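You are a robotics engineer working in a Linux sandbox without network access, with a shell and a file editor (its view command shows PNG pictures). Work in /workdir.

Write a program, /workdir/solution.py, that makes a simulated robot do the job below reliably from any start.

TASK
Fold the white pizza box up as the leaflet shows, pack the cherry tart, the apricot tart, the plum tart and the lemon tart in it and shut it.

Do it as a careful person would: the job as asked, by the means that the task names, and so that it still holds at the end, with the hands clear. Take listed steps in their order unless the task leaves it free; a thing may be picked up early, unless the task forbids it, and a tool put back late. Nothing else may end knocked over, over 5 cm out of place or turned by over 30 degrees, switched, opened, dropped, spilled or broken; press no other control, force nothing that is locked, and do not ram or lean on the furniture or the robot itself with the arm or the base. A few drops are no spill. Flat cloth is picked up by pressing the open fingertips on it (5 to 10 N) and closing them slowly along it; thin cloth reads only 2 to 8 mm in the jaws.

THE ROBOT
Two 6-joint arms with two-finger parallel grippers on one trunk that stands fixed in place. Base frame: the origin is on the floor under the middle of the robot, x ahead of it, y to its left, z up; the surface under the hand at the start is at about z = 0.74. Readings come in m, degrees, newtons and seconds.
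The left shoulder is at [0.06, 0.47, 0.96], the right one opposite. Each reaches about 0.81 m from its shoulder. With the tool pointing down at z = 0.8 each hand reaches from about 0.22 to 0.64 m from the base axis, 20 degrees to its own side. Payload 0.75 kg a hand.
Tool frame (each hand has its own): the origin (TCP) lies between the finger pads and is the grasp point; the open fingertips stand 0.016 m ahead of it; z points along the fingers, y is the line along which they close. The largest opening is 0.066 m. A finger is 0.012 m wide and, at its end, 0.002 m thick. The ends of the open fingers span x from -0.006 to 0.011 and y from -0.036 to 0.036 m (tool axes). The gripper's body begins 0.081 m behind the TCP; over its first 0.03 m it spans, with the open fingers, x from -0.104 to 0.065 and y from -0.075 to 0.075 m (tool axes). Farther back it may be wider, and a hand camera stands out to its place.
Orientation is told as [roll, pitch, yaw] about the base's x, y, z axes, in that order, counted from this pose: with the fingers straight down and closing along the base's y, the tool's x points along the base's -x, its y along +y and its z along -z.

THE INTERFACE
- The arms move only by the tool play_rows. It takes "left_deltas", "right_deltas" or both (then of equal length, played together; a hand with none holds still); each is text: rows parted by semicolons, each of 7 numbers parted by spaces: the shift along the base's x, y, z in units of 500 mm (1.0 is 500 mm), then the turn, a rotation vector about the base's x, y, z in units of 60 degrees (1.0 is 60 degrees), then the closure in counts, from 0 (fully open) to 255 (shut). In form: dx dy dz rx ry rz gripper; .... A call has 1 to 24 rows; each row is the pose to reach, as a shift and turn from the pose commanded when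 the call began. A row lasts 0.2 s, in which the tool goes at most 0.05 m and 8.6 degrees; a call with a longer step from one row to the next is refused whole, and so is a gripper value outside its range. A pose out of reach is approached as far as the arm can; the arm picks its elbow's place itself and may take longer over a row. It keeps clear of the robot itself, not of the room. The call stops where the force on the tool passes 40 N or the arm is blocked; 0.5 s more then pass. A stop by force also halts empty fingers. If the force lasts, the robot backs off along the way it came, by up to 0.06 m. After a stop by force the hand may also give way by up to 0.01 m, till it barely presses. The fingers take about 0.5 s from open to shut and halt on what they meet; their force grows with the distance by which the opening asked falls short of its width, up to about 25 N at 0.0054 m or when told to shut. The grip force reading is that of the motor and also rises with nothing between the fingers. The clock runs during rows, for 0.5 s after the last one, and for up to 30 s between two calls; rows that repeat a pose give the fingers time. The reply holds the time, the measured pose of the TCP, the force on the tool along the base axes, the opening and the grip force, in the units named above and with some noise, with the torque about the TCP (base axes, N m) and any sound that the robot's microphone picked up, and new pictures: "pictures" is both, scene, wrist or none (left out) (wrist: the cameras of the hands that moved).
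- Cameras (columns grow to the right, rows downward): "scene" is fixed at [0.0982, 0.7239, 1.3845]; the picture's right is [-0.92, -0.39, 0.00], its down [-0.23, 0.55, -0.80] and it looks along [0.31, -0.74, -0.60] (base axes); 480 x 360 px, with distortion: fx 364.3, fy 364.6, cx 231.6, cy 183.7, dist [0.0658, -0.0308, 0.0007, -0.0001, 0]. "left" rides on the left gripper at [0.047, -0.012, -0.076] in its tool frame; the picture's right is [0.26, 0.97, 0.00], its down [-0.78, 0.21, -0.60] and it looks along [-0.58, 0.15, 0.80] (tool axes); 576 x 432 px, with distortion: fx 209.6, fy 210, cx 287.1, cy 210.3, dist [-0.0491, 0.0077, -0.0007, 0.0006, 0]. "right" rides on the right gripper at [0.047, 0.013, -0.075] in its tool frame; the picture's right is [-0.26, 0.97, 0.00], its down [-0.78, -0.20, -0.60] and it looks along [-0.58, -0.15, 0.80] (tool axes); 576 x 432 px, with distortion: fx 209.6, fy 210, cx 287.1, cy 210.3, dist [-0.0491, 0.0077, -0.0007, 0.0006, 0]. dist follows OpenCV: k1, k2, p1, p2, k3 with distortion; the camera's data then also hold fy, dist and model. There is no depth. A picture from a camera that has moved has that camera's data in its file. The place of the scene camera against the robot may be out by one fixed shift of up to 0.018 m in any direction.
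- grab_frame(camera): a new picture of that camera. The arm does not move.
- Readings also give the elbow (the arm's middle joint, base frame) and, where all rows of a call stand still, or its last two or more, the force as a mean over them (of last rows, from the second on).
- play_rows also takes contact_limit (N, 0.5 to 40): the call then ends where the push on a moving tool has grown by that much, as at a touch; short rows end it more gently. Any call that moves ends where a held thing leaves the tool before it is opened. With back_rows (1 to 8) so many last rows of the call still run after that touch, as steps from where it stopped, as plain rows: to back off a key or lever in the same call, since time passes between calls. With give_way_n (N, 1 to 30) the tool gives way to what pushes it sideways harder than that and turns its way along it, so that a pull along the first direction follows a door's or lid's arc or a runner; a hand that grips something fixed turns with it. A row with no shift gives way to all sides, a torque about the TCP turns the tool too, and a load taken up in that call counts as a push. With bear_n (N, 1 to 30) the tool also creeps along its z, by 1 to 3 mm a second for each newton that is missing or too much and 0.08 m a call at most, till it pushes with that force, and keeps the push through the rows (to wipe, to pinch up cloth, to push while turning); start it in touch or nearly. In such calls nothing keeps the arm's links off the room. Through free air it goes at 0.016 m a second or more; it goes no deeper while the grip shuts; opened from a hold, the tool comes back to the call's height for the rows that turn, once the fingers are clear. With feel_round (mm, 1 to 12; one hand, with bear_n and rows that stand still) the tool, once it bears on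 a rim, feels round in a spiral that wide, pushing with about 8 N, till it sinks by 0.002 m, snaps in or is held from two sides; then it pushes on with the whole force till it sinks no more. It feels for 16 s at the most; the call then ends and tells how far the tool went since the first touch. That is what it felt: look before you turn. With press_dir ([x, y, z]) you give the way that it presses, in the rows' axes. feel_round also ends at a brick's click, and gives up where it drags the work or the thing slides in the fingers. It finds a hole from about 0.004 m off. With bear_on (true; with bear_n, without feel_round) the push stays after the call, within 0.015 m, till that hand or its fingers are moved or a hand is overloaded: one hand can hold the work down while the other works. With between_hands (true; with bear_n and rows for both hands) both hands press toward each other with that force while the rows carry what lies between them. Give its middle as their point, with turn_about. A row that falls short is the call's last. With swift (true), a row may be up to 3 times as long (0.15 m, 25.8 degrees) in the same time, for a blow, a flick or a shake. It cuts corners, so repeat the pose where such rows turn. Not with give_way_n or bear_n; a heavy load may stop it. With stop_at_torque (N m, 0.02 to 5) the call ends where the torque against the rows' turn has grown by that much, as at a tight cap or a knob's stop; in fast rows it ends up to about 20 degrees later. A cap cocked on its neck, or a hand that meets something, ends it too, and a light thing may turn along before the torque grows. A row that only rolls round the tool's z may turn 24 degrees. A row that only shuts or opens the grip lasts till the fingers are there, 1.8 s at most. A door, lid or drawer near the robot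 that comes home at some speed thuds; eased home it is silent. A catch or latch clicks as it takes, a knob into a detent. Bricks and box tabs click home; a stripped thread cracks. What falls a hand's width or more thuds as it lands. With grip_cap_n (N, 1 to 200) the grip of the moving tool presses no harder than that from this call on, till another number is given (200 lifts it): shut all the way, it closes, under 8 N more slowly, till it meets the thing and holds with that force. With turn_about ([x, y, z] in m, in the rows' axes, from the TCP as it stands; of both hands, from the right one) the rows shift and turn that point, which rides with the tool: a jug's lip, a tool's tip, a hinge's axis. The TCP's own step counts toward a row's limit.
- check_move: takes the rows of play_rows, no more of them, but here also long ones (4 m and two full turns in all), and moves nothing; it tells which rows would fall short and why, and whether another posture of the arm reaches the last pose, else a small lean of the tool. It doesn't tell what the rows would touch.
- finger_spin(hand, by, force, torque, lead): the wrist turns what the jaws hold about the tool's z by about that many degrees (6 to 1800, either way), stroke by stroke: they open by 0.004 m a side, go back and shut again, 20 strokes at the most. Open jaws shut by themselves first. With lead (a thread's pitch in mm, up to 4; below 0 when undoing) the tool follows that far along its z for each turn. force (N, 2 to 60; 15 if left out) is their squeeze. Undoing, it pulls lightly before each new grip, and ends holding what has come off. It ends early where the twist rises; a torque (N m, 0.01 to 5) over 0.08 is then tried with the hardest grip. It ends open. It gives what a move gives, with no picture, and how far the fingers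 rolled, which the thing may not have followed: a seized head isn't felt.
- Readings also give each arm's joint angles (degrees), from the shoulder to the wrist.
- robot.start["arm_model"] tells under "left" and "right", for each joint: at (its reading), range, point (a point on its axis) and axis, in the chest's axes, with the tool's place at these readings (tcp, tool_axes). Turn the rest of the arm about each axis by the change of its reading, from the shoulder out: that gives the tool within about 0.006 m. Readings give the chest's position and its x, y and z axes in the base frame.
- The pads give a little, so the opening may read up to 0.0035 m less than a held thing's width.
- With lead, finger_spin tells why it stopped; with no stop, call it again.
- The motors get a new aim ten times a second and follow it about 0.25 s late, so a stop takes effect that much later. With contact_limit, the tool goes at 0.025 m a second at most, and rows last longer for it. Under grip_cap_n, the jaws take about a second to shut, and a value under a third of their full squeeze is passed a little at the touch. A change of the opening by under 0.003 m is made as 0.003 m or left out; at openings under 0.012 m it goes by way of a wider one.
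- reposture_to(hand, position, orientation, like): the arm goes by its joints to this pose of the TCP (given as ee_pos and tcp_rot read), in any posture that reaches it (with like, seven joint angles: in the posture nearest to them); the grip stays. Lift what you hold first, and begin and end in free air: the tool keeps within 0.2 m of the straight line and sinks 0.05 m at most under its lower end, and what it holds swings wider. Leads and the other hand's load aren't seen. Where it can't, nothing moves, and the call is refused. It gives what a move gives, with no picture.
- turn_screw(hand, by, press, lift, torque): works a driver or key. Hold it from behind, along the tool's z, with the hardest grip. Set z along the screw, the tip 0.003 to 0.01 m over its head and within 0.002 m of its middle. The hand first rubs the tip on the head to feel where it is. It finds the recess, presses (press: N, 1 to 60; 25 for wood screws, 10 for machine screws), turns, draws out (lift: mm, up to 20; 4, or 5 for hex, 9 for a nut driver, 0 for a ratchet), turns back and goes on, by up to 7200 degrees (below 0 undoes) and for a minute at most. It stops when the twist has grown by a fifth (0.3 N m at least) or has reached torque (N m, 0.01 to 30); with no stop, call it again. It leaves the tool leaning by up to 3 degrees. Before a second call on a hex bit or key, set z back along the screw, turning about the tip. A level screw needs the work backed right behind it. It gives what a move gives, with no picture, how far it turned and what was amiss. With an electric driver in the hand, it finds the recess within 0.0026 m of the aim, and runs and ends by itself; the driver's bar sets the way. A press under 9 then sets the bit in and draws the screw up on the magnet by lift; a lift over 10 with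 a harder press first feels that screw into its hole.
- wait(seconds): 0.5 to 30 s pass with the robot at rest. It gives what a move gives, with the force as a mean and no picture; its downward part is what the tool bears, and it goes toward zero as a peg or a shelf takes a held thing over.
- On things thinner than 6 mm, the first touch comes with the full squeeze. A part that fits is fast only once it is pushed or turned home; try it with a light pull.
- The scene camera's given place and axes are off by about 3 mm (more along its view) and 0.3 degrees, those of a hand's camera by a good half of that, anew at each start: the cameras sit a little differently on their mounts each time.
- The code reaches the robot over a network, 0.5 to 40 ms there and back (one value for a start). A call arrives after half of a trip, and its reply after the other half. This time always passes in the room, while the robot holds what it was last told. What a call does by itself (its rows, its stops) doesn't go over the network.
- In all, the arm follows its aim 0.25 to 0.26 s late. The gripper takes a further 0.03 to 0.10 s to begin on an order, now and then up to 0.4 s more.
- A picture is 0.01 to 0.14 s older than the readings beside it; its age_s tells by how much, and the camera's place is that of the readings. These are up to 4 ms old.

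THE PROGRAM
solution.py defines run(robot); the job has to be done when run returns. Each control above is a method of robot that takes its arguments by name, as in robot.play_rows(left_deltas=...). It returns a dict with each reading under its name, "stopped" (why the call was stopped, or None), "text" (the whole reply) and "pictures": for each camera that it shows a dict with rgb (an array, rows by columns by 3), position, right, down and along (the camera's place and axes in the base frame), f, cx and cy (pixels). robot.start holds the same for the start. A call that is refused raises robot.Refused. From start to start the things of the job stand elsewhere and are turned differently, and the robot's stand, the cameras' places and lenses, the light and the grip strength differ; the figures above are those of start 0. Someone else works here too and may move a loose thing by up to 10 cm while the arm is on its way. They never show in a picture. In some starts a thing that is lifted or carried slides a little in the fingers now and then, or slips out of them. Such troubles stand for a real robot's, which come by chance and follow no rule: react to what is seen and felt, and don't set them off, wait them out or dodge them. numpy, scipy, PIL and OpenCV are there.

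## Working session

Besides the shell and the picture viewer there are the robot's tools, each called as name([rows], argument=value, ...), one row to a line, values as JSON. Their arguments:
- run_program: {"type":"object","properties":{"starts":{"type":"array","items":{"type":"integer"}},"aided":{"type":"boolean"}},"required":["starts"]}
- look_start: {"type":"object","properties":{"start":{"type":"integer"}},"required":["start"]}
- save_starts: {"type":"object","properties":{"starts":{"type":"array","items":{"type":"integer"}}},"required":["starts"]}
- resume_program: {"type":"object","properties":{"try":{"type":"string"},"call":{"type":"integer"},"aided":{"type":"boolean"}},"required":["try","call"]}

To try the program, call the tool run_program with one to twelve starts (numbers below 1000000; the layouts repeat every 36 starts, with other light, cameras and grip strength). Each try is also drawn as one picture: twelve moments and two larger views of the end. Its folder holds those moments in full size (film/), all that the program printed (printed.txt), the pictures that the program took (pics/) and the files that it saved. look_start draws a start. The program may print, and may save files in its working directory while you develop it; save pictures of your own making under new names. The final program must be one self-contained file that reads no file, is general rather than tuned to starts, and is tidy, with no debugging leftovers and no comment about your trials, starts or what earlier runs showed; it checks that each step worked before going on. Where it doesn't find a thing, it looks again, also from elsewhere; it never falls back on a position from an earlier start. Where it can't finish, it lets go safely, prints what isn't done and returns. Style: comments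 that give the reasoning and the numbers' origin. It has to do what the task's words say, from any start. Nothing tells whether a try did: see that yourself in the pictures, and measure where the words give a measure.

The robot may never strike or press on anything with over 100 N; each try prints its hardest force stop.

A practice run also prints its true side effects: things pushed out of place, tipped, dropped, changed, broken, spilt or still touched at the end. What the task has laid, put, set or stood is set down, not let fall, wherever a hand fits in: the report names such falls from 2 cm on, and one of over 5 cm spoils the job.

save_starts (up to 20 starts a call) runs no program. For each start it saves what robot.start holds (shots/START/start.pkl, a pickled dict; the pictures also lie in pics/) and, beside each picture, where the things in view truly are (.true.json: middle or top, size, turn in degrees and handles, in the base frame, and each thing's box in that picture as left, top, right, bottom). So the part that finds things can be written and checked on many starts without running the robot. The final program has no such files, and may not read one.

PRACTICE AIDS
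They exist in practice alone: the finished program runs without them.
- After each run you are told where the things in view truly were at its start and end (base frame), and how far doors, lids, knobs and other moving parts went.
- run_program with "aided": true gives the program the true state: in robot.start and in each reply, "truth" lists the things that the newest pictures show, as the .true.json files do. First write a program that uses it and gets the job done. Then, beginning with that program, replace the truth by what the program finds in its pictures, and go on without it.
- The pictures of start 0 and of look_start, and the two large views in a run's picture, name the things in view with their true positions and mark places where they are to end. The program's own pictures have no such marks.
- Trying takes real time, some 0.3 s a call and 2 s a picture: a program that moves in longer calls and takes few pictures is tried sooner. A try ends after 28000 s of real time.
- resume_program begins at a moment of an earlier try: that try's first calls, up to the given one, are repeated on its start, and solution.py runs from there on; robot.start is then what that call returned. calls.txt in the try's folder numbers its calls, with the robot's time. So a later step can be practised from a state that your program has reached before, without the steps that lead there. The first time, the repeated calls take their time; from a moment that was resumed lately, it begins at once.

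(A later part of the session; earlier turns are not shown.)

```bash
cd /workdir; cat src/p6_job.py
```

```text
# ---------------------------------------------------------------------------------------------
# The job.

# Where the box is worked on (with the lid to the left): here both arms reach all round it with
# their elbows well bent.
STATION = np.array([0.395, -0.05, -6 * DEG])
# What the blank and the hands low down take up there, as (half width, least y, most y) in mm
WORK_SPACE = ((150, -205, 372), (45, -380, 392))
# Places of the tarts in the box, far one first; the fingers go into the gaps between them
LID_END_PLACES, FRONT_END_PLACES = ((35, 36), (-33, 36)), ((33, -30), (-33, -30))
GRASP_HEIGHT = 9        # mm: low on the cup, clear of the table
TART_GRIP = 3           # N: a tart weighs about 0.4 N and would keep a dent from 7 N on


class Job(Rig):
    def __init__(self, robot):
        super().__init__(robot)
        self.packed = {}                # name -> its place in the box

    @property
    def lid_hand(self):
        return self.hands["left" if self.world.sense > 0 else "right"]

    @property
    def front_hand(self):
        return self.hands["right" if self.world.sense > 0 else "left"]

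    # ---- finding things

    def look_down(self, hand, point, z, opening=FULL_WIDTH):
        pose = hand.reaching(point, z, hand.best_lean((point, z)), opening)
        hand.fly(pose)
        hand.arrive(pose)

    def find_blank(self):
        """Find the flat blank anywhere in reach, and learn from it how the arms truly stand."""
        world = self.world
        views = [world.view(name, picture) for name, picture in self.robot.start["pictures"].items()]
        for lookout in ((0.42, 0.2), (0.34, 0.3), (0.5, 0.28), None):
            world.x[PLACE][:2], world.x[YAW] = (0.42, 0), 0
            x, y, yaw = world.search(views, range(-88, 90, 4), 0.35, 0.02)
            # the blank's two ends look much alike from afar; its middle lies 83 mm from the floor's
            if self.locate(views, [(x, y, yaw), (x - 0.165 * np.sin(yaw), y + 0.165 * np.cos(yaw), yaw + np.pi)], 20):
                break
            if lookout is None:
                raise Failed("the blank is not in sight")
            for hand in self.hands.values():
                self.look_down(hand, np.multiply(lookout, (1, hand.side)), 220)
            views = self.views("scene", *HANDS)

    def calibrate(self):
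        """Look at the blank from high and from low, there with the fingertips before the card."""
        spots = self.drag_spots()
        for hand, spot in spots.items():
            self.look_down(hand, self.world.at(*spot), 190)
        self.observe("scene", *HANDS)
        for z in (70, 45):
            self.move({hand: [hand.reaching(self.world.at(*spot), z, hand.best_lean((self.world.at(*spot), z)), FULL_WIDTH)]
                       for hand, spot in spots.items()})
            for view in self.observe(*[hand.name for hand in spots]):
                view.arm.learn()
                if self.world.sight_fingertips(view):
                    del spots[self.hands[view.arm.name]]
            if not spots:
                break

    def find_box_again(self):
        """Look for the box, folded as it is, up to 0.15 m from where it was."""
        world = self.world
        for away in (210, 130):
            z = max(200, world.top() + 70)
            self.look_down(self.front_hand, world.at(-20, -away), z)
            self.lid_hand.rise(z)
            self.look_down(self.lid_hand, world.at(-20, away + 130), z)
            views = self.views("scene", *HANDS)
            if self.locate(views, [(*world.x[PLACE][:2], world.x[YAW]), world.search(views, range(-32, 33, 4), 0.15, 0.005)], 8):
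                return
        raise Failed("the box is not in sight")

    def find_tart(self, name):
        """Where a tart is; if that isn't known, each hand searches its own side of the table."""
        z = max(230, self.world.top() + 50)
        lookouts = [(hand, np.array([x, y * hand.side])) for x, y in ((0.48, 0.42), (0.33, 0.42), (0.58, 0.34), (0.42, 0.25))
                    for hand in self.hands.values()]
        # the red and the purple tart are tried on the left first only to save time
        for hand, point in sorted(lookouts, key=lambda lookout: (lookout[0].side > 0) != (name in ("cherry", "plum"))):
            if name in self.tarts:
                break
            hand.rise(z)
            self.look_down(hand, point, z)
            self.note_tarts(self.views(hand.name, "scene"))
        if name not in self.tarts:
            raise Failed(f"the {name} tart is not in sight")
        return self.tarts[name][0]

    # ---- handling tarts

    def hand_for(self, point):
        return self.hands["left" if point[1] > self.world.at(0, 40)[1] else "right"]

    def grasp_pose(self, hand, point, lean):
        """Beside the robot's own shelf (x under 0.19) the jaws close along it and lean away from it."""
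        pose = hand.reaching(point, GRASP_HEIGHT, lean, FULL_WIDTH)
        if point[0] < 0.28:
            pose = pose._replace(axes=frame([sin(lean), 0, -cos(lean)], np.array([0, 1.0, 0])))
        return pose.shifted(pose.axes[:, 2] * [1, 1, 0] * 8 * MM)

    def pick(self, hand, name, lean):
        """Look at a tart closely, follow it if it has been moved a little, and grip it gently."""
        point = self.find_tart(name)
        hand.rise(self.world.top() + 50)
        hand.fly(self.grasp_pose(hand, point, lean).backed(130))
        for back in (100, 50, 50):
            hand.arrive(self.grasp_pose(hand, point, lean).backed(back), stride=20)
            views = self.views(hand.name)
            del self.tarts[name]
            self.note_tarts(views)
            point, shift = self.find_tart(name), np.linalg.norm(self.find_tart(name) - point)
            if shift > 35 * MM or hand.height > 130:
                raise Failed(f"the {name} tart has been moved")
            if back == 50 and shift < 6 * MM:
                break
        pose = self.grasp_pose(hand, point, lean)
        hand.move(pose.backed(30), pose, stride=10)
        hand.move(*[pose.opened(0)] * 6, cap=TART_GRIP)
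        hand.move(pose.opened(0).raised(30), stride=15)
        self.check_held(hand, name)

    def check_held(self, hand, name):
        if not 38 < hand.width < 60:
            del self.tarts[name]
            raise Failed(f"the {name} tart is not in the fingers")

    def put(self, hand, name, pose, opening):
        """Lower a tart until it just bears on what is under it, and let go."""
        hand.arrive(pose.opened(0).raised(25), stride=15)
        self.check_held(hand, name)
        hand.move(pose.opened(0).pressing(2), stride=6)
        hand.move(*[pose.opened(opening)] * 3, pose.opened(opening).raised(60), stride=10)

    def station(self):
        """Where the box should lie: (x, y, yaw)."""
        sense = self.world.sense
        return STATION * [1, sense, sense] + [0, 0, np.round(self.world.x[YAW] / np.pi) * np.pi]

    def room(self, points):
        """Gap (mm) between tarts at these points and the space that the box and the hands need,
        on the box's whole way to its station."""
        now, gaps = np.r_[self.world.x[PLACE][:2], self.world.x[YAW]], []
        for t in np.linspace(0, 1, 7):
            *middle, yaw = now + t * (self.station() - now)
            x, y = ((np.atleast_2d(points) - middle) @ turn(UP * yaw)[:2, :2] / MM).T
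            gaps += [np.hypot(np.maximum(np.abs(x) - half, 0), np.maximum(np.maximum(least - y, y - most), 0))
                     for half, least, most in WORK_SPACE[:1 + (t == 1)]]
        return np.min(gaps, 0) - TART_RADIUS / MM

    def handy(self, hand, point):
        """Whether a tart there can be taken with the small lean that packing needs."""
        return point[0] > 0.28 and hand.ease(hand.reaching(point, GRASP_HEIGHT, 15)) > -3

    def clear_space(self):
        """Set aside every tart that is in the way or awkward to reach."""
        for name in [name for name in FILLINGS if name not in self.packed]:
            self.find_tart(name)
        for name in [name for name in FILLINGS if name not in self.packed]:
            point = self.find_tart(name)
            hand = self.hand_for(point)
            if self.room(point)[0] > 2 and self.handy(hand, point):
                continue
            # well within the table and short of the leaflet, which stands behind the blank
            spots = np.mgrid[0.35:0.6:0.01, 0.3:0.52:0.01].reshape(2, -1).T * [1, hand.side]
            others = np.array([middle for other, (middle, _) in self.tarts.items() if other != name] + [(0, 0)])
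            tight = np.minimum(self.room(spots) - 20, np.linalg.norm(spots[:, None] - others, axis=2).min(1) / MM - 88)
            cost = np.linalg.norm(spots - point, axis=1) / MM - 20 * np.minimum(tight, 0)
            spot = next(spot for spot in spots[np.argsort(cost)] if self.handy(hand, spot))
            lean = -12 if point[0] < 0.28 else hand.best_lean((point, GRASP_HEIGHT), (spot, GRASP_HEIGHT))
            self.pick(hand, name, lean)
            pose = self.grasp_pose(hand, spot, lean)
            hand.move(pose.opened(0).raised(30), stride=20)
            self.put(hand, name, pose, FULL_WIDTH)
            self.tarts[name] = spot, 5 * MM

    # ---- placing the box

    def drag_spots(self):
        """A flat spot for each hand's fingertips, not too near the robot's shelf."""
        front = -115 if self.world.angle("front") < 3 else -30
        return {hand: (np.clip((0.3 - self.world.at(0, y)[0]) / MM, 0, 50), y)
                for hand, y in ((self.front_hand, front), (self.lid_hand, 215))}

    def centre(self, slack=6):
        """Slide the box to its station under two fingertips, whose friction beats the table's."""
        world = self.world
        for _ in range(5):
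            now = np.r_[world.x[PLACE][:2], world.x[YAW]]
            change = self.station() - now
            if np.linalg.norm(change[:2]) < slack * MM and abs(change[2]) < slack / 3 * DEG:
                return
            self.clear_space()
            starts = {}
            for hand, spot in self.drag_spots().items():
                end = self.station()[:2] + turn(UP * change[2])[:2, :2] @ (world.at(*spot) - world.at(0, 0))[:2]
                starts[hand] = spot, hand.best_lean((world.at(*spot), 3), (end, 3))
                hand.fly(hand.reaching(world.at(*spot), 110, starts[hand][1]))
            self.move({hand: [hand.reaching(world.at(*spot), 60, lean)] for hand, (spot, lean) in starts.items()})
            self.observe(*HANDS)
            poses = {hand: hand.reaching(world.at(*spot), CARD / MM, lean) for hand, (spot, lean) in starts.items()}
            self.move({hand: [pose.raised(12)] for hand, pose in poses.items()}, 20)
            self.move({hand: [pose.pressing(8)] for hand, pose in poses.items()}, 5)
            middle, change, paths = world.at(0, 0), self.station() - np.r_[world.x[PLACE][:2], world.x[YAW]], {}
            for hand in poses:
                pose = hand.here()
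                tips = [middle + t * np.r_[change[:2], 0] + turn(UP * change[2] * t) @ (pose.tip - middle) for t in np.linspace(0, 1, 5)]
                paths[hand] = [Pose(b, pose.axes, 0, 3.6 * unit(b - a) - 8 * UP) for a, b in zip(tips, tips[1:])]
            self.move(paths, 8)
            self.move({hand: [hand.here(), hand.here().raised(100)] for hand in poses}, 20)
            world.place(*self.station(), 12, 3)
            self.observe("scene", *HANDS)
        raise Failed("the box does not slide to its station")

    # ---- folding

    def raise_side(self, s):
        """A side is taken near its front end, which the arm reaches more easily."""
        Crease(self.front_hand, named("side", s), -78 if s > 0 else -70).set_to(74)

    def fold_ears(self, end, farthest=135, rest=60):
        holder, hand = (self.lid_hand, self.front_hand)[::1 if end == "front" else -1]
        e = -1 if end == "front" else 1
        hand.fly(hand.pose(0, e * 150, 120, -28 * e))
        holder.hold(0, *((30, -30, 20) if end == "front" else (-22, 25, 14)))
        hand.arrive(hand.pose(-30, e * 120, 90, -28 * e))
        self.observe(*HANDS)
        for s in SIDES:
            swing_ear(hand, end, s, 45, farthest, rest)
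        hand.rise(100)

    def fold_front(self):
        world, hem = self.world, Hem(self.front_hand)
        self.lid_hand.hold(0, 30, -30, 20)
        if world.angle("top") < 40:
            if world.angle("front") + world.angle("top") + world.angle("inner") < 11:
                Crease(hem.hand, "inner").set_to(10)
            hem.hand.fly(hem.outer(-110, 110, 0, 30))
            hem.crease_top()
            self.observe(*HANDS)
            if world.doubt("top") > VAGUE or world.angle("top") < 40:
                raise Failed("the top of the front wall is not creased")
        if world.angle("front") < 80:
            hem.hand.fly(hem.outer(-100, 115, -10, 30))
            hem.roll_over()
        else:
            hem.hand.fly(hem.outer(3, 110, 0))
            hem.hand.move(hem.outer(3, 60, 0, 0, 30), hem.outer(3, 9, 0, 0, 30), *[hem.outer(3, 9, 0)] * 4, stride=10, cap=FULL_GRIP)
        hem.lock()
        hem.press_home()
        if self.clicks < 1:
            raise Failed("the tabs have not clicked into their slots")
        self.lid_hand.unhold()

    def crease_wing(self, s):
        """A wing slides in past the side only if it stands at 87 degrees or more."""
        Crease(self.lid_hand, named("wing", s), 250).set_to(86.5)

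    def crease_flap(self):
        """Only half creased, the flap springs against the inner wall, and that keeps the lid shut."""
        Crease(self.lid_hand, "flap").set_to(42)

    def behind_lid(self, angle):
        """The shut fingers on the outside of the lid, which turns with the back wall at this angle."""
        return self.lid_hand.pose(0, 96.6 + 205 * cos(angle) + 3 * sin(angle), 1.4 + 205 * sin(angle),
                                  -np.interp(angle, (60, 90), (55, 35)))

    def on_lid(self, gape, r, hand=None, lean=-35):
        """The shut fingers r out on the lid, which gapes by this angle from the upright back wall."""
        return (hand or self.lid_hand).pose(0, 97.5 - r * cos(gape) + 3 * sin(gape), 49.4 + r * sin(gape) + 2.6 * cos(gape), lean)

    def lid_slope(self):
        return self.world.angle("back") + 0.8 * self.world.angle("lid")

    def get_behind_lid(self):
        hand, pose = self.lid_hand, self.behind_lid(self.lid_slope() - 10)
        hand.rise(self.world.top() + 50)
        hand.fly(pose.backed(110).raised(max(self.world.top() - 70, 60)))
        hand.move(pose.backed(110), cap=FULL_GRIP)
        hand.arrive(pose)

    def raise_lid(self):
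        """Lift the lid by a wing until a finger fits behind it, then push the back wall upright."""
        world, hand = self.world, self.lid_hand
        self.front_hand.hold(0, -22, 25, 14)

        def on_wing(angle, opening=0):
            return hand.pose(-87.6, 96.6 + 172 * cos(angle) - 20 * sin(angle), 1.4 + 172 * sin(angle) + 20 * cos(angle),
                             0.3 * angle - 10, opening, crosswise=True)

        if world.angle("back") < 13:
            hand.fly(on_wing(0, 24).raised(90))
            hand.arrive(on_wing(self.lid_slope(), 24).raised(40))
            self.observe(hand.name)
            start = max(self.lid_slope(), 0)
            hand.move(on_wing(start, 24), *[on_wing(start)] * 4, stride=20, cap=12)
            if not 1.2 < hand.width < 5:
                raise Failed("the wing is not between the fingers")
            world.expect("back", 18, 13)
            world.expect("lid", 4, 3)
            hand.move(*map(on_wing, np.linspace(start, 70, 15)[1:]), stride=20)
            hand.move(*map(on_wing, range(65, 19, -5)), *[on_wing(20, 24)] * 2, on_wing(20, 24).backed(80), stride=20)
            self.observe(*HANDS)
            if world.doubt("back") > VAGUE or world.angle("back") < 13:
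                raise Failed("the lid does not stay lifted")
        self.get_behind_lid()
        world.expect("back", 35, 13)
        hand.move(*map(self.behind_lid, np.linspace(self.lid_slope() - 15, 90, 15)), *[self.on_lid(gape, 150) for gape in (85, 80, 75, 70)], stride=20)
        hand.move(*map(self.behind_lid, (90, 75, 60, 45, 30)), self.behind_lid(27).backed(90), stride=20)
        self.front_hand.unhold()
        self.observe("scene", self.front_hand.name)
        if world.doubt("back") > VAGUE or world.angle("back") < 25:
            raise Failed("the back wall does not stay up")
        hand.park()

    # ---- packing and shutting

    def pack(self, name):
        world = self.world
        self.clear_space()
        hand = self.hand_for(self.find_tart(name))
        other = self.front_hand if hand is self.lid_hand else self.lid_hand
        if abs(other.here().tip[1]) < 0.3:
            other.park()
        places = LID_END_PLACES + FRONT_END_PLACES if hand is self.lid_hand else FRONT_END_PLACES + LID_END_PLACES
        place = next(place for place in places if place not in self.packed.values())
        lean = min(hand.best_lean((self.find_tart(name), GRASP_HEIGHT), (world.at(*place), GRASP_HEIGHT)), 20)
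        self.pick(hand, name, lean)

        def goal():
            return self.grasp_pose(hand, world.at(*place), lean).raised(CARD / MM).opened(0)

        # as low as can be: the one hand has to pass over the raised lid, the other over the front wall
        if hand is self.lid_hand:
            high = world.top() + 30
            way = [hand.here().raised(high - 30), goal().raised(high).shifted(world.towards(0, 0.12))]
        else:
            way = [hand.here().raised(38)]
        hand.arrive(*way, goal().raised(65), stride=25)
        self.check_held(hand, name)
        self.observe(hand.name, "scene")
        self.put(hand, name, goal(), 60)
        seen = find_tarts(self.views(hand.name)[0], TABLE + CARD).get(name)
        if seen is None or np.abs(world.local(np.r_[seen[0], TABLE])[:2]).max() > 62:
            raise Failed(f"the {name} tart is not seen in the box")
        self.packed[name] = place
        hand.move(*[pose.opened(60) for pose in way[::-1]])

    def shut(self):
        """One hand lowers the lid while the other bends the flap in, past the inner wall."""
        world, hand, front = self.world, self.lid_hand, self.front_hand
        front.fly(front.pose(0, -190, 120, 24))
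        front.move(front.pose(0, -190, 120, 24), cap=FULL_GRIP)
        self.observe("scene", front.name)
        self.get_behind_lid()
        hand.move(*map(self.behind_lid, np.linspace(self.lid_slope(), 90, 11)), stride=20)
        for name, angle, spread in (("back", 90, 2), ("lid", 59, 5)):
            world.expect(name, angle, spread)
        hand.arrive(*[self.on_lid(gape, np.interp(gape, (45, 65), (110, 150))) for gape in range(85, 29, -5)], stride=12)
        self.observe("scene", front.name)
        front.arrive(front.pose(0, -150, 118, 24), front.pose(0, -125, 92, 24), stride=20)
        hand.move(self.on_lid(22, 60).pressing(2), stride=8)
        # Leaning by 24 degrees, the flank of the fingers is upright and bears on the flap's edge.
        # Each line: place of that flank, its push, the lid's gape and the press on the lid.
        for y, z, push, gape, press in ((-116, 91, 0, 22, 3), (-108, 88, 1, 22, 3), (-96, 70, 3, 22, 3), (-86, 66, 4, 22, 3),
                                        (-79, 63, 4, 22, 4), (-79, 57, 4, 15, 5), (-84, 55, 4, 9, 6), (-88, 56, 2, 3, 7)):
            aims = {front: front.pose(0, y - 2, z, 24)._replace(push=world.towards(0, push)), hand: self.on_lid(gape, 60).pressing(press)}
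            self.move({h: [aim.shifted(h.bias)] for h, aim in aims.items()}, 5)
            for h, aim in aims.items():
                h.bias = h.bias + 0.6 * (aim.tip - h.here().tip)
        for name, angle in (("back", 87.5), ("lid", 93), ("flap", 86)):
            world.expect(name, angle, 4)
        front.move(front.pose(0, -104, 62, 24), front.pose(0, -104, 100, 24), stride=10)
        hand.move(hand.here(), hand.pose(0, 60, 90, -35), hand.pose(0, 160, 130, -35), stride=15)
        front.arrive(self.on_lid(12, 168, front, 24), stride=15)
        front.move(self.on_lid(2, 168, front, 24), self.on_lid(-1.5, 168, front, 24).pressing(3), stride=4)
        front.arrive(self.on_lid(3, 168, front, 24), front.pose(-30, -170, 120, 24), stride=15)
        world.expect("lid", 80, 15)
        self.observe("scene", *HANDS)
        if world.doubt("lid") > VAGUE or world.angle("back") + world.angle("lid") < 177:
            raise Failed("the lid does not stay shut")

    # ---- the whole

    def steps(self):
        """(what is to be done, how, the hand that must be out of the way)"""
        yield "finding the blank", self.find_blank
        yield "learning how the arms stand", self.calibrate
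        yield "placing the blank", self.centre
        for s in (1, -1):
            yield "raising the sides", self.with_room(self.lid_hand, self.raise_side, s)
        yield "folding the back ears in", self.with_room(None, self.fold_ears, "back")
        yield "folding the front ears in", self.with_room(None, self.fold_ears, "front")
        yield "folding and locking the front wall", self.fold_front
        for s in (1, -1):
            yield "folding the lid's wings", self.with_room(self.front_hand, self.crease_wing, s)
        yield "folding the lid's flap", self.with_room(self.front_hand, self.crease_flap)
        # the back wall would jam under ears that rest much short of square
        yield "setting the back ears square", self.with_room(None, self.fold_ears, "back", 154, 86)
        yield "raising the back wall and the lid", self.raise_lid
        for name in FILLINGS:
            yield f"packing the {name} tart", lambda name=name: self.pack(name)
        yield "shutting the lid", self.shut

    def with_room(self, idle, step, *arguments):
        """The step, begun with the box at its station, the tarts clear and the idle hand parked."""
        def prepared():
            for hand in self.hands.values():
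                if hand.arm.push.any():
                    hand.unhold()
            self.clear_space()
            self.centre(20)
            if idle and abs(idle.here().tip[1]) < 0.38:
                idle.park()
            step(*arguments)
        return prepared

    def let_go(self):
        for hand in sorted(self.hands.values(), key=lambda hand: hand.arm.push[2], reverse=True):
            for _ in range(3):
                try:
                    hand.withdraw()
                    break
                except Failed as trouble:
                    print(f"While letting go: {trouble}.")

    def attempt(self, what, step, tries=5):
        for k in range(tries):
            try:
                if k and step != self.find_blank:
                    self.find_box_again()
                step()
                return True
            except Failed as trouble:
                print(f"While {what}: {trouble}.")
                self.let_go()
        return False

    def finish(self):
        self.let_go()
        for hand in self.hands.values():
            hand.park()


def run(robot):
    job = Job(robot)
    steps = job.steps()
    for what, step in steps:
        if not job.attempt(what, step):
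            print("Not done:", ", ".join(dict.fromkeys([what] + [what for what, _ in steps])) + ".")
            break
    else:
        print("The box is folded, packed and shut.")
    try:
        job.finish()
    except Failed as trouble:
        print(f"While clearing the hands: {trouble}.")
```

```bash
cd /workdir; cat src/z_dbg.py mk.sh o.sh; cat w/ed.py; cat src/p1_arm.py
```

```text
# ======== development only ========
import sys, pickle, time, traceback, os, glob, json, copy
np.set_printoptions(precision=1, suppress=True, linewidth=220)
CFG = json.load(open('/workdir/cfg.json'))
TRUE = {'front': 'front wall', 'top': 'wall top', 'inner': 'inner wall', 'back': 'back wall', 'lid': 'lid', 'flap': 'lid flap'}
def true_name(n, sense):
    if n in TRUE: return 'white pizza box ' + TRUE[n]
    lr = 'right' if (n[-1] == '+') == (sense > 0) else 'left'
    return 'white pizza box %s %s' % (lr, n[:-1].replace('wing', 'lid wing'))
def short(n): return n.replace('front ear', 'fe').replace('back ear', 'be')
class Proxy:
    def __init__(s, robot):
        s._r = robot; s.start = robot.start; s.Refused = robot.Refused; s.log = []; s.truth = {}; s.job = None; s.base = 0; s.pics = 0
        s.time = robot.start.get('time', 0); s.last = robot.start; s.seen(robot.start)
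    def seen(s, rep):
        s.fresh = set()
        for t in rep.get('truth') or []:
            s.truth[t['name']] = t; s.fresh.add(t['name'])
    def n(s): return s.base + len(s.log)
    def __getattr__(s, name):
        def call(**kw):
            where = [f.name for f in traceback.extract_stack()[:-1] if f.name not in ('move', 'call', 'arrive', 'guide', 'views', '<listcomp>', 'prepared', 'attempt', 'run', '<lambda>', 'dbg_observe')][-2:]
            try: rep = getattr(s._r, name)(**kw)
            except Exception as e:
                s.log.append({'name': name, 'args': kw, 'rep': {}, 'refused': str(e), 'tag': where[-1]}); print('REFUSED', name, str(e)[:300]); raise
            s.log.append({'name': name, 'args': kw, 'rep': rep, 'tag': '/'.join(where)})
            W = s.job.world
            s.log[-1]['state'] = dict(x=W.x.copy(), P=W.P.astype(np.float32) if rep.get('pictures') else None, level={h: s.job.hands[h].level for h in HANDS}, goal={h: a.goal.copy() for h, a in W.arms.items()})
            if rep.get('pictures'): s.seen(rep); s.pics += 1
            if 'left_ee_pos' in rep: s.last = rep
            if rep.get('stopped'): print(s.n(), 'STOPPED', where, rep['stopped'][:110])
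            for line in rep.get('text', '').split('\n'):
                if 'heard' in line.lower() or 'reach' in line: print(s.n(), 'TEXT', where, line[:200])
            return rep
        return call
def true_angles(P):
    return {n: P.truth[true_name(n, P.job.world.sense)]['now'] for n in NAMES[1:] if true_name(n, P.job.world.sense) in P.truth}
def state_text(P, before):
    W = P.job.world; b = P.truth.get('white pizza box'); A = true_angles(P); txt = 'box %.0f %.0f %.1f' % (*W.x[PLACE][:2] / MM, W.x[YAW] / DEG)
    if b: txt += ' err %.1f %.1f %.1f' % (*(W.x[PLACE][:2] - b['centre'][:2]) / MM, (W.x[YAW] / DEG - b['yaw'] + 180) % 360 - 180)
    for k, n in enumerate(NAMES[1:], 1):
        if before[k] > 3.5 or n in A and abs(A[n] - W.angle(n)) > 4:
            txt += ' %s=%.1f~%.0f' % (short(n), W.angle(n), W.doubt(n)) + ('(%s%.1f)' % ('' if true_name(n, W.sense) in P.fresh else '?', A[n]) if n in A else '')
    return txt
_fit = World.fit
def dbg_fit(self, views):
    before = np.sqrt(np.diag(self.P)[FOLDS]) / DEG; q = _fit(self, views); P = PROXY
    print(P.n(), ' ', P.log[-1]['tag'] if P.log else '', ''.join(v.arm.name[0] if v.arm else 's' for v in views), 'q%.2f' % q, state_text(P, before), 'play %.2f' % max(np.abs(a.errors[PLAY]).max() / DEG for a in self.arms.values()))
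    return q
World.fit = dbg_fit
_sight = World.sight_fingertips
def dbg_sight(self, view):
    e = view.arm.errors[EYE_SHIFT].copy(); ok = _sight(self, view); print('   tips', view.arm.name, ok, e / MM, '->', view.arm.errors[EYE_SHIFT] / MM); return ok
World.sight_fingertips = dbg_sight
def run(robot):
    global PROXY
    sys.stdout = open('out.txt', 'w', buffering=1); t0 = time.time()
    P = PROXY = Proxy(robot); checks = {}; first = 0
    if 'arm_model' not in robot.start or robot.start.get('time', 0) > 0:
        run_dir, first = CFG['resume']
        c = pickle.load(open(glob.glob('/workdir/runs/%s*/checks.pkl' % run_dir)[0], 'rb'))[first]
        P.start = c['start']; job = Job(P); P.base = c['call']; P.truth = {**c['truth'], **P.truth}
        job.world.x[:], job.world.P = c['x'], c['P']
        for k in ('tarts', 'clicks', 'packed'): setattr(job, k, c[k])
        for h, hand in job.hands.items():
            hand.level, hand.bias = c['hands'][h]
            for k, v in c['arms'][h].items(): setattr(hand.arm, k, v)
        start = c['start']
    else:
        job = Job(P); start = {k: v for k, v in robot.start.items() if k != 'pictures'}
    P.job = job
    try:
        for k, (what, step) in enumerate(job.steps()):
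            if k < first: continue
            checks[k] = copy.deepcopy(dict(call=P.n(), start=start, x=job.world.x, P=job.world.P, tarts=job.tarts, clicks=job.clicks, packed=job.packed, truth=P.truth,
                hands={h: (v.level, v.bias) for h, v in job.hands.items()}, arms={h: {f: getattr(a, f) for f in ('goal', 'sent', 'way', 'trim', 'opening', 'push', 'q', 'reading', 'width')} for h, a in job.world.arms.items()}))
            print('== STEP', k, what, 'call', P.n(), 't%.0f' % P.last.get('time', 0), 'real %.0f' % (time.time() - t0), 'level %.1f %.1f' % tuple(h.level for h in job.hands.values()))
            if k >= CFG['until']: break
            if not job.attempt(what, step, CFG['tries']): print('GAVE UP'); break
        else:
            print('DONE', P.n(), 'pics', P.pics, 'real %.0f' % (time.time() - t0), {short(n): round(a) for n, a in true_angles(P).items()}); job.finish()
    except Exception: print(traceback.format_exc())
    finally:
        pickle.dump({'start': robot.start, 'log': P.log, 'base': P.base}, open('log.pkl', 'wb')); pickle.dump(checks, open('checks.pkl', 'wb'))
#!/bin/bash
# mk.sh until tries [run step]  : development build;  mk.sh final : the program alone
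cd /workdir
if [ "$1" = final ]; then cat src/p?_*.py > solution.py; else
echo "{\"until\": ${1:-99}, \"tries\": ${2:-3}, \"resume\": [\"${3:-}\", ${4:-0}]}" > cfg.json
cat src/p?_*.py src/z_dbg.py > solution.py; fi
python3 -m py_compile solution.py && python3 -m pyflakes solution.py 2>/dev/null | grep -v imported; true
#!/bin/bash
# o.sh [n newest runs] [regex of lines to hide]
cd /workdir; for d in $(ls -d runs/*|tail -${1:-1}); do echo "#### $d"; grep -Ev "${2:-zzzz}" $d/out.txt | grep -v '^ *[~^]*$' | cut -c1-230; done
def sub(f,a,b,n=1):
    f='/workdir/src/'+[x for x in __import__('os').listdir('/workdir/src') if x.startswith(f)][0]
    s=open(f).read(); assert s.count(a)>=1,(f,a)
    assert n==0 or s.count(a)==1,('ambiguous',f,a)
    open(f,'w').write(s.replace(a,b))
def between(f,a,b,new):
    f='/workdir/src/'+[x for x in __import__('os').listdir('/workdir/src') if x.startswith(f)][0]
    s=open(f).read(); i=s.index(a); j=s.index(b,i+1) if b else len(s); open(f,'w').write(s[:i]+new+s[j:])
"""Fold a pizza box from its flat blank, pack four tarts in it and shut it."""

from typing import NamedTuple

import cv2
import numpy as np
from scipy.ndimage import gaussian_filter1d, map_coordinates
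from scipy.spatial.transform import Rotation

MM = 0.001
DEG = np.pi / 180
UP = np.array([0.0, 0.0, 1.0])
HANDS = ("left", "right")
TABLE = 0.74                            # height of the work surface
DOWNWARD = np.diag([-1.0, 1.0, -1.0])   # tool axes at roll = pitch = yaw = 0
JOINTS = [0, 1, 3, 4, 5, 6]             # the third of the seven readings is a dummy


def sin(degrees):
    return np.sin(degrees * DEG)


def cos(degrees):
    return np.cos(degrees * DEG)


def unit(v):
    return np.asarray(v, float) / np.linalg.norm(v)


def skew(v):
    return np.array([[0, -v[2], v[1]], [v[2], 0, -v[0]], [-v[1], v[0], 0]])


def turn(v):
    """Rotation matrix of a rotation vector."""
    angle = np.sqrt(v[0] ** 2 + v[1] ** 2 + v[2] ** 2)
    k = skew(v) / max(angle, 1e-12)
    return np.eye(3) + np.sin(angle) * k + (1 - np.cos(angle)) * k @ k


def turn_of(R):
    return Rotation.from_matrix(R).as_rotvec()


def tool_axes(reading):
    return Rotation.from_euler("xyz", reading, degrees=True).as_matrix() @ DOWNWARD


class Chain:
    """Kinematics of one arm; joint angles are in radians."""

    def __init__(self, model, chest):
        self.axis = [unit(model["axis"][j]) for j in JOINTS]
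        self.point = [np.add(model["point"][j], chest) for j in JOINTS]
        self.zero = np.radians(model["at"])[JOINTS]
        self.limits = np.radians(model["range"])[JOINTS]
        self.tcp = np.add(model["tcp"], chest)
        self.tool = Rotation.from_matrix(np.transpose(model["tool_axes"])).as_matrix()

    def forward(self, q):
        """TCP, tool axes, and each joint's axis and place."""
        R, t, axes, points = np.eye(3), np.zeros(3), [], []
        for axis, point, angle in zip(self.axis, self.point, q - self.zero):
            axes.append(R @ axis)
            points.append(R @ point + t)
            R = R @ turn(axis * angle)
            t = points[-1] - R @ point
        return R @ self.tcp + t, R @ self.tool, np.array(axes), np.array(points)

    def inverse(self, p, R, q):
        """Joint angles near q for a pose, and by how much they miss it (m)."""
        q = np.array(q, float)
        for _ in range(40):
            p1, R1, axes, points = self.forward(q)
            error = np.r_[p - p1, 0.2 * turn_of(R @ R1.T)]
            if np.abs(error).max() < 2e-6:
                break
            J = np.vstack([np.cross(axes, p1 - points).T, 0.2 * axes.T])
            step = np.linalg.solve(J.T @ J + 1e-6 * np.eye(6), J.T @ error)
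            q = np.clip(q + step / max(1.0, np.abs(step).max() / 0.3), *self.limits.T)
        return q, np.linalg.norm(error)


TIP = np.array([4.5, 0.0, 16.0]) * MM   # middle of the fingertips in the tool frame
FULL_WIDTH = 66                         # mm
SOFTNESS = np.array([0.3, 0.27, 0.16, 0.7, 0.5, 1.0]) * DEG     # of the joints, per N m; measured

# What is learnt about each arm from the pictures, with the spread expected beforehand:
# joint zero errors, shift and turn of its foot, shift and turn of its camera on the hand,
# flex of the joints under the hand's weight (per metre of lever), and what is left over at
# the joints in the present posture.
ZERO, FOOT_SHIFT, FOOT_TURN = slice(0, 6), slice(6, 9), slice(9, 12)
EYE_SHIFT, EYE_TURN, FLEX, PLAY = slice(12, 15), slice(15, 18), slice(18, 24), slice(24, 30)
JOINT_PLAY = 0.3 * DEG
ARM_SPREAD = np.r_[np.array([1, 1, 1, 2.5, 2, 3.5]) * DEG, [5 * MM] * 3, [0.5 * DEG] * 3,
                   [1.8 * MM] * 3, [0.2 * DEG] * 3, np.array([0.01, 2, 2, 8, 5, 0.01]) * DEG, [JOINT_PLAY] * 6]


def levers(p, R, axes, points):
    """Lever of the hand's weight (0.12 m behind the TCP) about each joint."""
    return np.einsum("ij,ij->i", np.cross(p - 0.12 * R[:, 2] - points, -UP), axes)


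class Arm:
    """One arm: its readings, and the map between them and the true pose of the hand."""

    def __init__(self, name, start, errors):
        self.name = name
        self.chain = Chain(start["arm_model"][name], start["chest position"])
        self.errors = errors            # view into the estimator's state
        self.read(start)
        self.goal = self.q.copy()       # joint angles last aimed at
        self.sent = self.chain.forward(self.q)[:2]      # pose last commanded
        self.way = np.zeros(6)          # direction in which each joint last turned
        self.trim = np.zeros((2, 6))    # learnt extra lead per direction and joint
        self.opening = FULL_WIDTH       # opening last asked for (mm)
        self.push = np.zeros(3)         # force last asked of the fingertips

    def read(self, reply):
        self.reading = np.array(reply[self.name + "_ee_pos"]), tool_axes(reply[self.name + "_tcp_rot"])
        near = np.radians(reply[self.name + "_joint angles"])[JOINTS]
        self.q = self.chain.inverse(*self.reading, near)[0]
        self.width = reply[self.name + "_width"]

    def true_pose(self, q):
        """Like Chain.forward, with the learnt errors applied."""
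        e, foot = self.errors, self.chain.point[0]
        p, R, axes, points = self.chain.forward(q + e[ZERO] + e[PLAY] + e[FLEX] * levers(*self.chain.forward(q)))
        T = turn(e[FOOT_TURN])
        shift = foot + e[FOOT_SHIFT]
        return T @ (p - foot) + shift, T @ R, axes @ T.T, (points - foot) @ T.T + shift

    def tip_pose(self, q=None):
        p, R = self.true_pose(self.q if q is None else q)[:2]
        return p + R @ TIP, R

    def joints_for(self, tip, R, near):
        """Readings at which the fingertips truly are at this pose, and the miss (m)."""
        e, foot = self.errors, self.chain.point[0]
        T = turn(e[FOOT_TURN]).T
        q, miss = self.chain.inverse(T @ (tip - R @ TIP - foot - e[FOOT_SHIFT]) + foot, T @ R, near + e[ZERO])
        q = q - e[ZERO] - e[PLAY]
        return q - e[FLEX] * levers(*self.chain.forward(q)), miss

    def lead(self, q, way):
        """How far the command must lie beyond q for the joints to arrive at q.

        A soft joint sags under the hand's weight and trails by its friction, which at the
        shoulder grows with the load. The figures are measured, in degrees.
        """
        lever = levers(*self.chain.forward(q))
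        sag = np.array([0, 3.05, 1.1, 6, 2, 0]) * lever
        friction = np.array([0.18, 0.5 + 1.4 * abs(lever[1]), 0.45, 0.2, 0.2, 0.2])
        trim = self.trim.mean(0) + way * (self.trim[1] - self.trim[0]) / 2
        return (way * friction - sag) * DEG + trim

    def give(self, q, push):
        """How far the joints give way when the fingertips push with this force."""
        p, R, axes, points = self.chain.forward(q)
        return SOFTNESS * (np.cross(axes, p + R @ TIP - points) @ push)

    def command(self, goal, opening, push, gliding):
        """Make this the arm's aim and return the pose to command for it."""
        q = goal + self.give(goal, push)
        turned = np.where(np.abs(goal - self.goal) > 0.05 * DEG, goal - self.goal,
                          q - self.goal - self.give(self.goal, self.push))
        self.way = np.clip(self.way + turned / (0.1 * DEG), -1, 1)
        self.goal, self.opening, self.push = goal, opening, push
        return self.chain.forward(q + self.lead(q, self.way * gliding))[:2]

    def learn(self):
        """At rest in free air: take what the joints fell short by into their lead."""
        short = np.clip(self.goal - self.q, -0.6 * DEG, 0.6 * DEG)
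        self.trim += 0.7 * short * np.array([1 - self.way, 1 + self.way]) / 2
        self.goal = self.q.copy()

    def halt(self, force):
        """After a stop the robot aims at where the arm is, with the load that it bears."""
        self.goal, self.push = self.q.copy(), -force
        self.sent = self.chain.forward(self.q + self.lead(self.q, np.zeros(6)) + self.give(self.q, self.push))[:2]
```

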